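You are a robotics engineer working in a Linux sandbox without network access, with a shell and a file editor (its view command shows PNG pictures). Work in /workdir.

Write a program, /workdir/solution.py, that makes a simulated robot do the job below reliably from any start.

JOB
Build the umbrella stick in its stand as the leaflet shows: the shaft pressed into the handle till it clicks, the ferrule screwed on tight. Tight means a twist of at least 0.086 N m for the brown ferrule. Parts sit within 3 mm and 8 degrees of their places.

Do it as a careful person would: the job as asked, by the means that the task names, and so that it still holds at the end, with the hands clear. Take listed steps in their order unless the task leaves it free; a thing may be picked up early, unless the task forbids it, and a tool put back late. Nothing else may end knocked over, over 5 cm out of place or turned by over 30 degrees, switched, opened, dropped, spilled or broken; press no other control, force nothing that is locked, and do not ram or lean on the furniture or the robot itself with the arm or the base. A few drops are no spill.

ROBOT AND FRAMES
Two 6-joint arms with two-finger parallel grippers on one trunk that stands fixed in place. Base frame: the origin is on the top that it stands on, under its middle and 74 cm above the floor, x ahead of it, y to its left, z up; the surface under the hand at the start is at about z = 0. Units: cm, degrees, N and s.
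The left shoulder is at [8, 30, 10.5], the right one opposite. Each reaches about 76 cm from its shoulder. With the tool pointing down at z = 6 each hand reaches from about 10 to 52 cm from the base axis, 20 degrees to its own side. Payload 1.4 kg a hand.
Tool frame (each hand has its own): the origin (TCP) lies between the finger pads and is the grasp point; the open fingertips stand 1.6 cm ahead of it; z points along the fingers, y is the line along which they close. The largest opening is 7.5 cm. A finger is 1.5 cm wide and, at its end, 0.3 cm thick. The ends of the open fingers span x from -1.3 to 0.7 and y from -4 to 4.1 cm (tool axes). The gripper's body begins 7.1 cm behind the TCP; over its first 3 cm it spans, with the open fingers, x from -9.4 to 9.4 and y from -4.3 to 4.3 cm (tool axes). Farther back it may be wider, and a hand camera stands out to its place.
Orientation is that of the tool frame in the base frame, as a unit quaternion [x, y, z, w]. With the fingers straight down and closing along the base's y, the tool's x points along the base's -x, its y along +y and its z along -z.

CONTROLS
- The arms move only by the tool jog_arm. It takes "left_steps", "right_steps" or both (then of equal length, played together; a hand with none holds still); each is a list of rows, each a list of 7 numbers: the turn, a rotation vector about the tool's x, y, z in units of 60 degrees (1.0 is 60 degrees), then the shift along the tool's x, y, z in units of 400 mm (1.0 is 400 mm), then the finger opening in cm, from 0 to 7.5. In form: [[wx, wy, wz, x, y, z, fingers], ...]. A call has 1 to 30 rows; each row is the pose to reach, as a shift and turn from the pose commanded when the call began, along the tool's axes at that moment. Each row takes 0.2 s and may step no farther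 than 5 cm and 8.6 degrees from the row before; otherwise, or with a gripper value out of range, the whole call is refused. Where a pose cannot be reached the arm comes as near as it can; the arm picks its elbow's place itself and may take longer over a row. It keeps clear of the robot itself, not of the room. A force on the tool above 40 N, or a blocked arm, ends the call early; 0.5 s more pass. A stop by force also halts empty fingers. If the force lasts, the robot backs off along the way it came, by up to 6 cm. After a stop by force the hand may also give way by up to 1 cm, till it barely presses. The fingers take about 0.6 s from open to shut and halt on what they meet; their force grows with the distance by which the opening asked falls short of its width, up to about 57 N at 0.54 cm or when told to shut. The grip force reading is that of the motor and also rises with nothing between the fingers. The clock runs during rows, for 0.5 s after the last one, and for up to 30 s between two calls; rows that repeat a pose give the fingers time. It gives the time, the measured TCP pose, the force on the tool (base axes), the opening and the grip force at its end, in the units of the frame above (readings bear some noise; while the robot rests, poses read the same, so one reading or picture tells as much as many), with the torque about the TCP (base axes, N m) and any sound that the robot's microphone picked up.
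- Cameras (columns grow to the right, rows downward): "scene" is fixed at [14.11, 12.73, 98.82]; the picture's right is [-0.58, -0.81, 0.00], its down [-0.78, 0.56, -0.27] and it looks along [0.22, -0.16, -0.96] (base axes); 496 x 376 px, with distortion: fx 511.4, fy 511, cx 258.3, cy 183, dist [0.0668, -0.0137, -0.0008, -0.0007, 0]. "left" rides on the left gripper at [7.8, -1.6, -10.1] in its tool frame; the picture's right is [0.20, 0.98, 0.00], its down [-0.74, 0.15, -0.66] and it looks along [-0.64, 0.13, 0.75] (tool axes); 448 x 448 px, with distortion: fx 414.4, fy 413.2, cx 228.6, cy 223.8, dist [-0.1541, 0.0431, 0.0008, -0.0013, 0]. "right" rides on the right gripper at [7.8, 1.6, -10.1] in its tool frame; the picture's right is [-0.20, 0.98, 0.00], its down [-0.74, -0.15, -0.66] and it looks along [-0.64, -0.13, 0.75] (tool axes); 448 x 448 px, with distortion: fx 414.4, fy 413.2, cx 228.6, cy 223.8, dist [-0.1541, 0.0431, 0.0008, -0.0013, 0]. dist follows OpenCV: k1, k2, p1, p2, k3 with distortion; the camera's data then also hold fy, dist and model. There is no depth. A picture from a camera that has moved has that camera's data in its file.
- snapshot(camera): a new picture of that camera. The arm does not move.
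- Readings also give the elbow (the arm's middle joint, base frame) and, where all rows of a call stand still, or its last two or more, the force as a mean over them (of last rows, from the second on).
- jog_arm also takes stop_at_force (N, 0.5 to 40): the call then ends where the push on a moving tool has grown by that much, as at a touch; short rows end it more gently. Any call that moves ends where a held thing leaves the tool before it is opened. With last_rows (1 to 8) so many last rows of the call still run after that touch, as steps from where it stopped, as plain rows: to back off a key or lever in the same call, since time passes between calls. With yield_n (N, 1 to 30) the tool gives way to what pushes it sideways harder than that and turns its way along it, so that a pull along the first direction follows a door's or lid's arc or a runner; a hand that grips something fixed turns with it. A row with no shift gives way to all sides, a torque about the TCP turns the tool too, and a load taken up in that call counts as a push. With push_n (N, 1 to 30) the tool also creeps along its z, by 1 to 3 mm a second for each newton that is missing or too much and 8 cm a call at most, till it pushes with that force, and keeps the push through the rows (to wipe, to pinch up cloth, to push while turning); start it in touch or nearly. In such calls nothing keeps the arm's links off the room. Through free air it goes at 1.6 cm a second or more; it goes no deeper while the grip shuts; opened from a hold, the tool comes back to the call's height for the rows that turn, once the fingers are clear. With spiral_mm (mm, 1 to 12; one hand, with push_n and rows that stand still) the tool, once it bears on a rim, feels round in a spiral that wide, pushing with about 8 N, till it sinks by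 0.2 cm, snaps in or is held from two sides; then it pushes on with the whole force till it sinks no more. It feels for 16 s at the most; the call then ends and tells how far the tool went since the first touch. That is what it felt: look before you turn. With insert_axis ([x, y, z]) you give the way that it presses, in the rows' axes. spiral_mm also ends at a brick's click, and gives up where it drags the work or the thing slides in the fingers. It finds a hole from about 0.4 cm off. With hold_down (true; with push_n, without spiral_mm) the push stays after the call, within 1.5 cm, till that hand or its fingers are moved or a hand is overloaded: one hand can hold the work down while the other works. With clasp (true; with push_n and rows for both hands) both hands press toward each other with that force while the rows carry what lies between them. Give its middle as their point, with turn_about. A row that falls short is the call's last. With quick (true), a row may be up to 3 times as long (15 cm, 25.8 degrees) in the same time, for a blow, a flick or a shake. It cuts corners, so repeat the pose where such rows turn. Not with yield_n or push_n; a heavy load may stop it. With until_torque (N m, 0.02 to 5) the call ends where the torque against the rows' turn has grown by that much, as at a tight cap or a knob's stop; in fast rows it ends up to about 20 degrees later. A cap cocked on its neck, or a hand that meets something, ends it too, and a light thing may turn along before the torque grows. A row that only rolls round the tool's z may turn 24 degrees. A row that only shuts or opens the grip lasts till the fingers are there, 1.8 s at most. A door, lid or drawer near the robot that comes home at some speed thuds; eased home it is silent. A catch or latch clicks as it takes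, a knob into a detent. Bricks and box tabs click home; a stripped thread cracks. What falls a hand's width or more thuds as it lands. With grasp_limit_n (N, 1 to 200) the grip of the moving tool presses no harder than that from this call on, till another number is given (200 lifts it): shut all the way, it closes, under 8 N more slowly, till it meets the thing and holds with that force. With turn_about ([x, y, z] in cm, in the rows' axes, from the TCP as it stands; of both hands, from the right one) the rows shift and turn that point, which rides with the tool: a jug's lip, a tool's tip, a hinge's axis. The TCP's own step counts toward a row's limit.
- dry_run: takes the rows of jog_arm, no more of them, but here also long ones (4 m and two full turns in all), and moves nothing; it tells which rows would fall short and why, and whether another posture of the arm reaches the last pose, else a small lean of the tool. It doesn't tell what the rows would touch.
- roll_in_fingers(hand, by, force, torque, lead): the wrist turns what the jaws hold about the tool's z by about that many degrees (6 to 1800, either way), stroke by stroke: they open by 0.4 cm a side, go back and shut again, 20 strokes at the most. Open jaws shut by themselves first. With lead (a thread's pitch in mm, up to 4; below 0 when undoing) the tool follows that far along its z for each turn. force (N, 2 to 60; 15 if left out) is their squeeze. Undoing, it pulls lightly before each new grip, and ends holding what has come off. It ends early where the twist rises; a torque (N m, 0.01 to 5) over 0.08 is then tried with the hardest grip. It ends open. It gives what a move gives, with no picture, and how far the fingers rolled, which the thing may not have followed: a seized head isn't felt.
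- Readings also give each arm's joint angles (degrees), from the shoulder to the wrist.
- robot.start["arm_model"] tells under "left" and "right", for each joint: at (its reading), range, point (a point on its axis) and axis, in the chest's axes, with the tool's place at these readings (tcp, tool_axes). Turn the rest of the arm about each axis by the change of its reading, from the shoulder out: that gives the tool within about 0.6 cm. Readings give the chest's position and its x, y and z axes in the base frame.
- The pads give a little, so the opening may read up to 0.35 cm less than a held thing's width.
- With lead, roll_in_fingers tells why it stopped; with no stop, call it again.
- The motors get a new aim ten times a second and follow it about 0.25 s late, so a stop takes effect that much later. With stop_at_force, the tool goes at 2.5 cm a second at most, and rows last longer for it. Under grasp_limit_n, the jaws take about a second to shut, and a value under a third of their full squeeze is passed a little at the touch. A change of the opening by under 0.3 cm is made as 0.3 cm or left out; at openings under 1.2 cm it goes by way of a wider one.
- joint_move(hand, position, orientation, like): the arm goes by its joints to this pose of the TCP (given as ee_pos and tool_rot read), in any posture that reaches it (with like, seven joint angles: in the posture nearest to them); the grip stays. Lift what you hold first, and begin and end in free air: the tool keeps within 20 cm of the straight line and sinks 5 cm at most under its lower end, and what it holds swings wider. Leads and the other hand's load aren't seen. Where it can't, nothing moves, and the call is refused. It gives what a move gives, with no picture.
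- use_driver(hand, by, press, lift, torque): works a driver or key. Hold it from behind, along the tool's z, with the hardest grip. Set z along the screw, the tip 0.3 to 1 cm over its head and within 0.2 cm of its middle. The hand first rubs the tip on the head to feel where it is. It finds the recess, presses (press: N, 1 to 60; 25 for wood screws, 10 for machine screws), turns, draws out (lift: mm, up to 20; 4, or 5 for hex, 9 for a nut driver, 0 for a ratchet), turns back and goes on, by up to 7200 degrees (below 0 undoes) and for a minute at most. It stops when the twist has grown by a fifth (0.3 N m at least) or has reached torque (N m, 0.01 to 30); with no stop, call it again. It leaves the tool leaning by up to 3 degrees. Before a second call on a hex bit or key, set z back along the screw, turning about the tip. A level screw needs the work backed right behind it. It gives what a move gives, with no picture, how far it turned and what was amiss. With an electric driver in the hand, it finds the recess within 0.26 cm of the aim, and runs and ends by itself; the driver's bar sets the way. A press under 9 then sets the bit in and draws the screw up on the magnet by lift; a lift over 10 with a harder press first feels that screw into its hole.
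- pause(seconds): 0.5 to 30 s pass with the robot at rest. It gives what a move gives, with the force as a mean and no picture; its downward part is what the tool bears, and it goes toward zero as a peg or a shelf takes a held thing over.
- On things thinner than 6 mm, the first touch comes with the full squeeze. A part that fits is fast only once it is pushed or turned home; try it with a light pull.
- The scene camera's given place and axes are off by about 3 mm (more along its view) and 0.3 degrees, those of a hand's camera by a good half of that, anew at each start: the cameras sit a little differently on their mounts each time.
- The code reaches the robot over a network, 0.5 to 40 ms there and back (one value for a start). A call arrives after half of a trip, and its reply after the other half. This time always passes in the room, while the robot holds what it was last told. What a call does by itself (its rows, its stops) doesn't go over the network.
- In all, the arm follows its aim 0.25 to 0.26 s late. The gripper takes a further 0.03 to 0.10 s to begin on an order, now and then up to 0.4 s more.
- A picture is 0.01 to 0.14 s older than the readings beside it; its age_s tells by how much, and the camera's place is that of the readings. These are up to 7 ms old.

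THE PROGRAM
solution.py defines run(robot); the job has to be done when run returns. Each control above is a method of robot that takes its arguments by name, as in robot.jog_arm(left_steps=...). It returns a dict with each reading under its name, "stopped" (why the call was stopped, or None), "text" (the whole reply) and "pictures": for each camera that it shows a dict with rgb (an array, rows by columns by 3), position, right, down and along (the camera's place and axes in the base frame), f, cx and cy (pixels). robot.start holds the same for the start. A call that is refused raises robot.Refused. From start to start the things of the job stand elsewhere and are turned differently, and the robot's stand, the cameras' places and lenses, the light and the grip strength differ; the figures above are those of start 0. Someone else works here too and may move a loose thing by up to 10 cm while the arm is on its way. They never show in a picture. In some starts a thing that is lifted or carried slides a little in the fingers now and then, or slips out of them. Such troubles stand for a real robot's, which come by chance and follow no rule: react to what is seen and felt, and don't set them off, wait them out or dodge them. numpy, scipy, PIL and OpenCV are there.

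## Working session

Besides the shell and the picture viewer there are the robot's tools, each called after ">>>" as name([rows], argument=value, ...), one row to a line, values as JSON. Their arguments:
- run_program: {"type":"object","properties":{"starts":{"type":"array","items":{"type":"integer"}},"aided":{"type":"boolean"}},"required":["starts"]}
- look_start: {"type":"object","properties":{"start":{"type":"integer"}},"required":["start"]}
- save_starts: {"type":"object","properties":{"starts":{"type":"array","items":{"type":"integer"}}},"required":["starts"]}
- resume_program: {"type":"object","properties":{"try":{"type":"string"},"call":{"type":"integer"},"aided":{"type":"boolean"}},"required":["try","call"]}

Start 0 reads:
t: 0.0
left_ee_pos: [39.65, 29.6, 11.31]
left_tool_rot: [-0.005, 1.0, -0.006, -0.01]
left_force: [-0.4, 1.0, -0.2]
left_torque: [-0.03, -0.01, 0.03]
left_grip_width: 7.5
left_grip_force: 0.0
left_joint angles: [0.2, 25.3, 0.0, 76.4, 79.3, 89.2, 0.8]
left_elbow: [19.29, 29.9, 34.39]
right_ee_pos: [39.81, -29.53, 12.21]
right_tool_rot: [0.003, 1.0, 0.005, -0.01]
right_force: [0.0, -0.1, -0.4]
right_torque: [0.02, 0.0, -0.04]
right_grip_width: 7.5
right_grip_force: 0.0
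right_joint angles: [0.4, 25.9, 0.0, 73.6, 81.7, 89.4, 0.8]
right_elbow: [19.51, -29.91, 34.29]
chest position: [-0.0, 0.01, 10.48]
chest axes: [[1.0, 0.0, 0.0], [0.0, 1.0, 0.0], [0.0, 0.0, 1.0]]
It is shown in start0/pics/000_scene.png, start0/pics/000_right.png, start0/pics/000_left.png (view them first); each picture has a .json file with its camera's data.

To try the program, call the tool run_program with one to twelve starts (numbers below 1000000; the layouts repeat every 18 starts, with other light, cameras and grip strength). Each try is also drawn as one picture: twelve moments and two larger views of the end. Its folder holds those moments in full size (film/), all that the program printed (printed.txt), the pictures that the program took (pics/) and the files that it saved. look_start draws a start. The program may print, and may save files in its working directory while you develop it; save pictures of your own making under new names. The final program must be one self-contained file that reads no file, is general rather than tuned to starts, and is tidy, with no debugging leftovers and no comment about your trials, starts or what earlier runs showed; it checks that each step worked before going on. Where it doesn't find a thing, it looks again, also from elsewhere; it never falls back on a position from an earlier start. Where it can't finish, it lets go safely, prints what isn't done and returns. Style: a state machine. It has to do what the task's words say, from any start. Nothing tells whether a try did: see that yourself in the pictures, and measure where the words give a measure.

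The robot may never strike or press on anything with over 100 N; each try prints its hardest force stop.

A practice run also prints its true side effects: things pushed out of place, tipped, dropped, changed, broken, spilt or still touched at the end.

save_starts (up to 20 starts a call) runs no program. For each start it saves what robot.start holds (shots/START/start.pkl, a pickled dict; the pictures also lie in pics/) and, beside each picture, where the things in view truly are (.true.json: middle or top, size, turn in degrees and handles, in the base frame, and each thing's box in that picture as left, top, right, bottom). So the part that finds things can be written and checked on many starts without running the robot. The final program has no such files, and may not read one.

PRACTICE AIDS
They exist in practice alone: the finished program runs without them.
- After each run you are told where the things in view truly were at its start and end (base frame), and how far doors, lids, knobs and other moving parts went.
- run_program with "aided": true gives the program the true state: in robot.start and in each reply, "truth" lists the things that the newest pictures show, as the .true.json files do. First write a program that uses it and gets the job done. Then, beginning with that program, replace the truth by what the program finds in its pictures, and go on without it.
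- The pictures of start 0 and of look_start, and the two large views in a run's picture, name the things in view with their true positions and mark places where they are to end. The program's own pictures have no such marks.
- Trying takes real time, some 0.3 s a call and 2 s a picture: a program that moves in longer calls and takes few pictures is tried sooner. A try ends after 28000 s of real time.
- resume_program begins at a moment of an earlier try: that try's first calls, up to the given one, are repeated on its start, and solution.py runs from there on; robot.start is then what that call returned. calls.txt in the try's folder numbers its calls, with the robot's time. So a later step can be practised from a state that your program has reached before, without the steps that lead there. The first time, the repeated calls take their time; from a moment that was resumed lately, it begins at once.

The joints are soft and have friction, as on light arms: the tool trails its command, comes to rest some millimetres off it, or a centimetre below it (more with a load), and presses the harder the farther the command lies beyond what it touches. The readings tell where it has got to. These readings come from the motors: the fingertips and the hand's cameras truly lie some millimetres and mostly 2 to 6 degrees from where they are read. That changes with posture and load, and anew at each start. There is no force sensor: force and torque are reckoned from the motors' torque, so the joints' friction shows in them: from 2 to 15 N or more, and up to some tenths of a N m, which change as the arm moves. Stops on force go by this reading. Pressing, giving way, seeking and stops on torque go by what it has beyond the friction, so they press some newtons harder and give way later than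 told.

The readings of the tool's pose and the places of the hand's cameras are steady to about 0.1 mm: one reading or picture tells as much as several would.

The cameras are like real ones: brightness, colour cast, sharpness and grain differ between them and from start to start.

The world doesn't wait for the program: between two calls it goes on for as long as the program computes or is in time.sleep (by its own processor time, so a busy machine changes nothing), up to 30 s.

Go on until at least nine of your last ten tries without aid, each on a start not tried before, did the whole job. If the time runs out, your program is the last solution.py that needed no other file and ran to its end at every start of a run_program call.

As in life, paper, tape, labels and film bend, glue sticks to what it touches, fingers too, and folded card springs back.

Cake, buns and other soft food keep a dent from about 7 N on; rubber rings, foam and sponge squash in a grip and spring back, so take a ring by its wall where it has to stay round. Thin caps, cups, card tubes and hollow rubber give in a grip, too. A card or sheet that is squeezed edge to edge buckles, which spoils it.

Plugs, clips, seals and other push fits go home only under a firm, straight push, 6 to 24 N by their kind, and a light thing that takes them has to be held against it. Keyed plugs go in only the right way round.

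```bash
cd /workdir; ls -laR . | head -50; for f in start0/pics/*.json; do echo $f; cat $f; echo; done; nproc; python3 -c "import cv2, scipy, numpy; print(cv2.__version__, scipy.__version__, numpy.__version__)"; pip list 2>/dev/null
```

```text
.:
total 16
drwxr-xr-x  4 agent agent 4096 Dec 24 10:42 .
drwxr-xr-x 22 root  root  4096 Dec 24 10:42 ..
drwxr-xr-x  2 agent agent 4096 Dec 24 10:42 pics
drwxr-xr-x  3 agent agent 4096 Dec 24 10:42 start0

./pics:
total 8
drwxr-xr-x 2 agent agent 4096 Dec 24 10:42 .
drwxr-xr-x 4 agent agent 4096 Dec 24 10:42 ..

./start0:
total 12
drwxr-xr-x 3 agent agent 4096 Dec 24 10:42 .
drwxr-xr-x 4 agent agent 4096 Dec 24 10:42 ..
drwxr-xr-x 2 agent agent 4096 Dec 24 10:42 pics

./start0/pics:
total 912
drwxr-xr-x 2 agent agent   4096 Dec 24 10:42 .
drwxr-xr-x 3 agent agent   4096 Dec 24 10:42 ..
-rw-r--r-- 1 agent agent    275 Jan  1  1970 000_left.json
-rw-r--r-- 1 agent agent 288307 Jan  1  1970 000_left.png
-rw-r--r-- 1 agent agent    276 Jan  1  1970 000_right.json
-rw-r--r-- 1 agent agent 292670 Jan  1  1970 000_right.png
-rw-r--r-- 1 agent agent    274 Jan  1  1970 000_scene.json
-rw-r--r-- 1 agent agent 325896 Jan  1  1970 000_scene.png
start0/pics/000_left.json
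{"position": [32.18, 27.97, 21.53], "right": [-0.2125, 0.9771, -0.0082], "down": [0.7488, 0.1683, 0.6412], "along": [0.6279, 0.1301, -0.7674], "f": 414.4, "cx": 228.6, "cy": 223.8, "fy": 413.2, "dist": [-0.1541, 0.0431, 0.0008, -0.0013, 0], "model": "radial", "age_s": 0.031}
start0/pics/000_right.json
{"position": [32.18, -27.95, 22.36], "right": [0.2104, 0.9776, 0.0065], "down": [0.7497, -0.1657, 0.6407], "along": [0.6273, -0.1299, -0.7679], "f": 414.4, "cx": 228.6, "cy": 223.8, "fy": 413.2, "dist": [-0.1541, 0.0431, 0.0008, -0.0013, 0], "model": "radial", "age_s": 0.047}
start0/pics/000_scene.json
{"position": [14.11, 12.73, 98.82], "right": [-0.5832, -0.8123, 0.0], "down": [-0.7827, 0.562, -0.2675], "along": [0.2173, -0.156, -0.9635], "f": 511.4, "cx": 258.3, "cy": 183.0, "fy": 511.0, "dist": [0.0668, -0.0137, -0.0008, -0.0007, 0], "model": "radial", "age_s": 0.044}
2
4.12.0 1.16.1 2.3.5
```

View /workdir/start0/pics/000_scene.png

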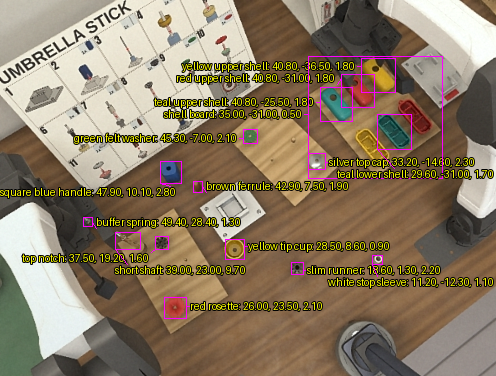

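View /workdir/start0/pics/000_right.png

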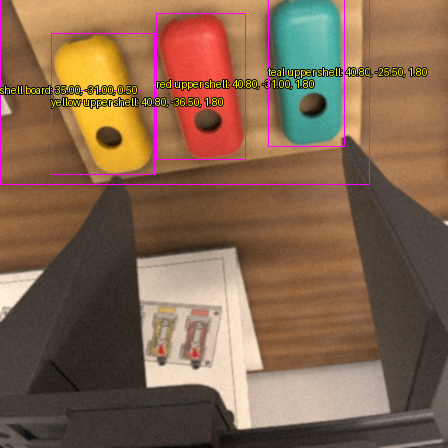

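View /workdir/start0/pics/000_left.png

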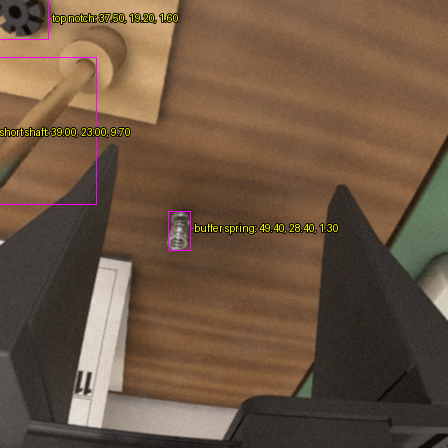

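>>> save_starts(starts=[0,1,2,3,4,5,6,7,8,9,10,11,12,13,14,15,16,17])

```text
shots/0: start.pkl, pics/000_scene.true.json, pics/000_right.true.json, pics/000_left.true.json
shots/1: start.pkl, pics/000_scene.true.json, pics/000_right.true.json, pics/000_left.true.json
shots/2: start.pkl, pics/000_scene.true.json, pics/000_right.true.json, pics/000_left.true.json
shots/3: start.pkl, pics/000_scene.true.json, pics/000_right.true.json, pics/000_left.true.json
shots/4: start.pkl, pics/000_scene.true.json, pics/000_right.true.json, pics/000_left.true.json
shots/5: start.pkl, pics/000_scene.true.json, pics/000_right.true.json, pics/000_left.true.json
shots/6: start.pkl, pics/000_scene.true.json, pics/000_right.true.json, pics/000_left.true.json
shots/7: start.pkl, pics/000_scene.true.json, pics/000_right.true.json, pics/000_left.true.json
shots/8: start.pkl, pics/000_scene.true.json, pics/000_right.true.json, pics/000_left.true.json
shots/9: start.pkl, pics/000_scene.true.json, pics/000_right.true.json, pics/000_left.true.json
shots/10: start.pkl, pics/000_scene.true.json, pics/000_right.true.json, pics/000_left.true.json
shots/11: start.pkl, pics/000_scene.true.json, pics/000_right.true.json, pics/000_left.true.json
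shots/12: start.pkl, pics/000_scene.true.json, pics/000_right.true.json, pics/000_left.true.json
shots/13: start.pkl, pics/000_scene.true.json, pics/000_right.true.json, pics/000_left.true.json
shots/14: start.pkl, pics/000_scene.true.json, pics/000_right.true.json, pics/000_left.true.json
shots/15: start.pkl, pics/000_scene.true.json, pics/000_right.true.json, pics/000_left.true.json
shots/16: start.pkl, pics/000_scene.true.json, pics/000_right.true.json, pics/000_left.true.json
shots/17: start.pkl, pics/000_scene.true.json, pics/000_right.true.json, pics/000_left.true.json
```

```bash
cd /workdir; ls -R shots/0; cat shots/0/pics/000_scene.true.json; python3 -c "
import pickle
d=pickle.load(open('shots/0/start.pkl','rb'))
for k,v in d.items():
    if k=='pictures':
        for c,p in v.items(): print(c,{a:(b.shape if a=='rgb' else b) for a,b in p.items()})
    else: print(k,':',v)
"
```

```text
shots/0:
pics
start.pkl

shots/0/pics:
000_left.json
000_left.png
000_left.true.json
000_right.json
000_right.png
000_right.true.json
000_scene.json
000_scene.png
000_scene.true.json
{"time_s": 0.0, "things": [{"name": "square blue handle", "centre": [47.9, 10.1, 2.8], "size": [3.0, 3.0, 5.6], "yaw": -24.0, "tilt": 0, "foot_top_z": [0.0, 5.6], "box": [160, 161, 181, 183]}, {"name": "yellow tip cup", "centre": [28.5, 8.6, 0.9], "size": [3.8, 3.8, 1.8], "yaw": -40.0, "tilt": 0, "foot_top_z": [0.0, 1.8], "box": [225, 239, 244, 259]}, {"name": "buffer spring", "centre": [49.4, 28.4, 1.3], "size": [1.2, 1.2, 2.6], "yaw": -7.0, "tilt": 0, "foot_top_z": [0.0, 2.6], "box": [83, 217, 92, 226]}, {"name": "slim runner", "centre": [18.6, 1.3, 2.2], "size": [2.3, 2.3, 4.4], "yaw": -62.0, "tilt": 0, "foot_top_z": [0.0, 4.4], "box": [291, 262, 303, 274]}, {"name": "white stop sleeve", "centre":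 [11.2, -12.3, 1.1], "size": [1.4, 1.4, 2.2], "yaw": -56.0, "tilt": 0, "foot_top_z": [0.0, 2.2], "box": [372, 255, 382, 264]}, {"name": "top notch", "centre": [37.5, 19.2, 1.6], "size": [2.4, 2.4, 1.3], "yaw": 34.0, "tilt": 0, "foot_top_z": [0.9, 2.2], "box": [155, 236, 168, 249]}, {"name": "green felt washer", "centre": [45.3, -7.0, 2.1], "size": [2.8, 2.8, 0.3], "yaw": -83.0, "tilt": 0, "foot_top_z": [1.9, 2.2], "box": [243, 129, 257, 143]}, {"name": "red rosette", "centre": [26.0, 23.5, 2.1], "size": [3.8, 3.8, 0.3], "yaw": -92.0, "tilt": 0, "foot_top_z": [1.9, 2.2], "box": [164, 297, 186, 318]}, {"name": "silver top cap", "centre": [33.2, -14.6, 2.3], "size": [3.2, 3.2, 0.8], "yaw": -83.0, "tilt": 0, "foot_top_z": [1.9, 2.7], "box": [308, 153, 325, 169]}, {"name": "short shaft", "centre": [39.0, 23.0, 9.7], "size": [0.8, 0.8, 17.5], "yaw": -92.0, "tilt": 0, "foot_top_z": [0.9, 18.4], "box": [115, 232, 140, 249]}, {"name": "brown ferrule", "centre": [42.9, 7.5, 1.9], "size": [1.6, 1.6, 3.8], "yaw": 154.0, "tilt": 0, "foot_top_z": [0.0, 3.8], "box": [193, 181, 202, 192]}, {"name": "red upper shell", "centre": [40.8, -31.0, 1.8], "size": [3.4, 7.8, 1.8], "yaw": -90.0, "tilt": 0, "foot_top_z": [0.9, 2.7], "box": [341, 74, 374, 107]}, {"name": "teal upper shell", "centre": [40.8, -25.5, 1.8], "size": [3.4, 7.8, 1.8], "yaw": -90.0, "tilt": 0, "foot_top_z": [0.9, 2.7], "box": [320, 87, 352, 121]}, {"name": "yellow upper shell", "centre": [40.8, -36.5, 1.8], "size": [3.4, 7.8, 1.8], "yaw": -90.0, "tilt": 0, "foot_top_z": [0.9, 2.7], "box": [361, 58, 395, 92]}, {"name": "shell board", "centre": [35.0, -31.0, 0.5], "size": [17.0, 22.0, 0.9], "yaw": -90.0, "tilt": 0, "foot_top_z": [0.0, 0.9], "box": [308, 56, 442, 178]}, {"name": "teal lower shell", "centre": [29.6, -31.0, 1.7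], "size": [3.4, 8.5, 1.5], "yaw": -90.0, "tilt": 0, "foot_top_z": [0.9, 2.4], "box": [377, 114, 411, 149]}]}stopped : None
text : t: 0.0
left_ee_pos: [39.65, 29.6, 11.31]
left_tool_rot: [-0.005, 1.0, -0.006, -0.01]
left_force: [-0.4, 1.0, -0.2]
left_torque: [-0.03, -0.01, 0.03]
left_grip_width: 7.5
left_grip_force: 0.0
left_joint angles: [0.2, 25.3, 0.0, 76.4, 79.3, 89.2, 0.8]
left_elbow: [19.29, 29.9, 34.39]
right_ee_pos: [39.81, -29.53, 12.21]
right_tool_rot: [0.003, 1.0, 0.005, -0.01]
right_force: [0.0, -0.1, -0.4]
right_torque: [0.02, 0.0, -0.04]
right_grip_width: 7.5
right_grip_force: 0.0
right_joint angles: [0.4, 25.9, 0.0, 73.6, 81.7, 89.4, 0.8]
right_elbow: [19.51, -29.91, 34.29]
chest position: [-0.0, 0.01, 10.48]
chest axes: [[1.0, 0.0, 0.0], [0.0, 1.0, 0.0], [0.0, 0.0, 1.0]]
t : 0.0
left_ee_pos : [39.65, 29.6, 11.31]
left_tool_rot : [-0.005, 1.0, -0.006, -0.01]
left_force : [-0.4, 1.0, -0.2]
left_torque : [-0.03, -0.01, 0.03]
left_grip_width : 7.5
left_grip_force : 0.0
left_joint angles : [0.2, 25.3, 0.0, 76.4, 79.3, 89.2, 0.8]
left_elbow : [19.29, 29.9, 34.39]
right_ee_pos : [39.81, -29.53, 12.21]
right_tool_rot : [0.003, 1.0, 0.005, -0.01]
right_force : [0.0, -0.1, -0.4]
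right_torque : [0.02, 0.0, -0.04]
right_grip_width : 7.5
right_grip_force : 0.0
right_joint angles : [0.4, 25.9, 0.0, 73.6, 81.7, 89.4, 0.8]
right_elbow : [19.51, -29.91, 34.29]
chest position : [-0.0, 0.01, 10.48]
chest axes : [[1.0, 0.0, 0.0], [0.0, 1.0, 0.0], [0.0, 0.0, 1.0]]
scene {'position': array([14.11, 12.73, 98.82]), 'right': array([-0.5832, -0.8123,  0.    ]), 'down': array([-0.7827,  0.562 , -0.2675]), 'along': array([ 0.2173, -0.156 , -0.9635]), 'f': 511.4, 'cx': 258.3, 'cy': 183.0, 'fy': 511.0, 'dist': array([ 0.0668, -0.0137, -0.0008, -0.0007,  0.    ]), 'model': 'radial', 'age_s': 0.044, 'rgb': (376, 496, 3)}
right {'position': array([ 32.18, -27.95,  22.36]), 'right': array([0.2104, 0.9776, 0.0065]), 'down': array([ 0.7497, -0.1657,  0.6407]), 'along': array([ 0.6273, -0.1299, -0.7679]), 'f': 414.4, 'cx': 228.6, 'cy': 223.8, 'fy': 413.2, 'dist': array([-0.1541,  0.0431,  0.0008, -0.0013,  0.    ]), 'model': 'radial', 'age_s': 0.047, 'rgb': (448, 448, 3)}
left {'position': array([32.18, 27.97, 21.53]), 'right': array([-0.2125,  0.9771, -0.0082]), 'down': array([0.7488, 0.1683, 0.6412]), 'along': array([ 0.6279,  0.1301, -0.7674]), 'f': 414.4, 'cx': 228.6, 'cy': 223.8, 'fy': 413.2, 'dist': array([-0.1541,  0.0431,  0.0008, -0.0013,  0.    ]), 'model': 'radial', 'age_s': 0.031, 'rgb': (448, 448, 3)}
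arm_model : {'left': {'at': [0.21, 25.32, 0.0, 76.43, 79.29, 89.24, 0.79], 'range': [[-148.0, 173.0], [-88.0, 118.0], [0.0, 0.0], [2.0, 175.0], [-88.0, 88.0], [2.0, 178.0], [-118.0, 118.0]], 'point': [[6.0, 30.0, -4.09], [8.0, 29.99, 0.0], [8.0, 29.99, 0.0], [19.29, 29.95, 23.87], [44.5, 29.86, 24.75], [48.31, 29.84, 17.28], [44.3, 29.81, 13.83]], 'axis': [[0.0, 0.0, -1.0], [0.0037, 1.0, 0.0], [0.0, 0.0, 0.0], [0.0037, 1.0, 0.0], [0.0037, 1.0, 0.0], [0.9998, -0.0037, -0.0182], [0.0182, 0.0132, 0.9997]], 'slides': [False, False, False, False, False, False, False], 'tcp': [39.66, 29.6, 0.81], 'tool_axes': [[-0.9998, -0.01, 0.0183], [-0.0103, 0.9999, -0.013], [-0.0182, -0.0132, -0.9997]]}, 'right': {'at': [0.41, 25.9, 0.0, 73.56, 81.66, 89.42, 0.81], 'range': [[-148.0, 173.0], [-88.0, 118.0], [0.0, 0.0], [2.0, 175.0], [-88.0, 88.0], [2.0, 178.0], [-118.0, 118.0]], 'point': [[6.0, -30.0, -4.09], [8.0, -29.98, 0.0], [8.0, -29.98, 0.0], [19.53, -29.9, 23.75], [44.68, -29.72, 25.65], [48.49, -29.69, 18.17], [44.47, -29.69, 14.72]], 'axis': [[0.0, 0.0, 1.0], [-0.0072, 1.0, 0.0], [0.0, 0.0, 0.0], [-0.0072, 1.0, 0.0], [-0.0072, 1.0, 0.0], [-0.9998, -0.0072, 0.0195], [-0.0196, 0.01, -0.9998]], 'slides': [False, False, False, False, False, False, False], 'tcp': [39.81, -29.52, 1.71], 'tool_axes': [[-0.9998, 0.0069, 0.0196], [0.0071, 0.9999, 0.0099], [-0.0196, 0.01, -0.9998]]}}
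```

```bash
cd /workdir; mkdir -p v; python3 -c "
import cv2
im=cv2.imread('shots/0/pics/000_scene.png')
cv2.imwrite('v/s0.png',cv2.resize(im,None,fx=3,fy=3,interpolation=cv2.INTER_CUBIC))
"
```

```text
(no output)
```

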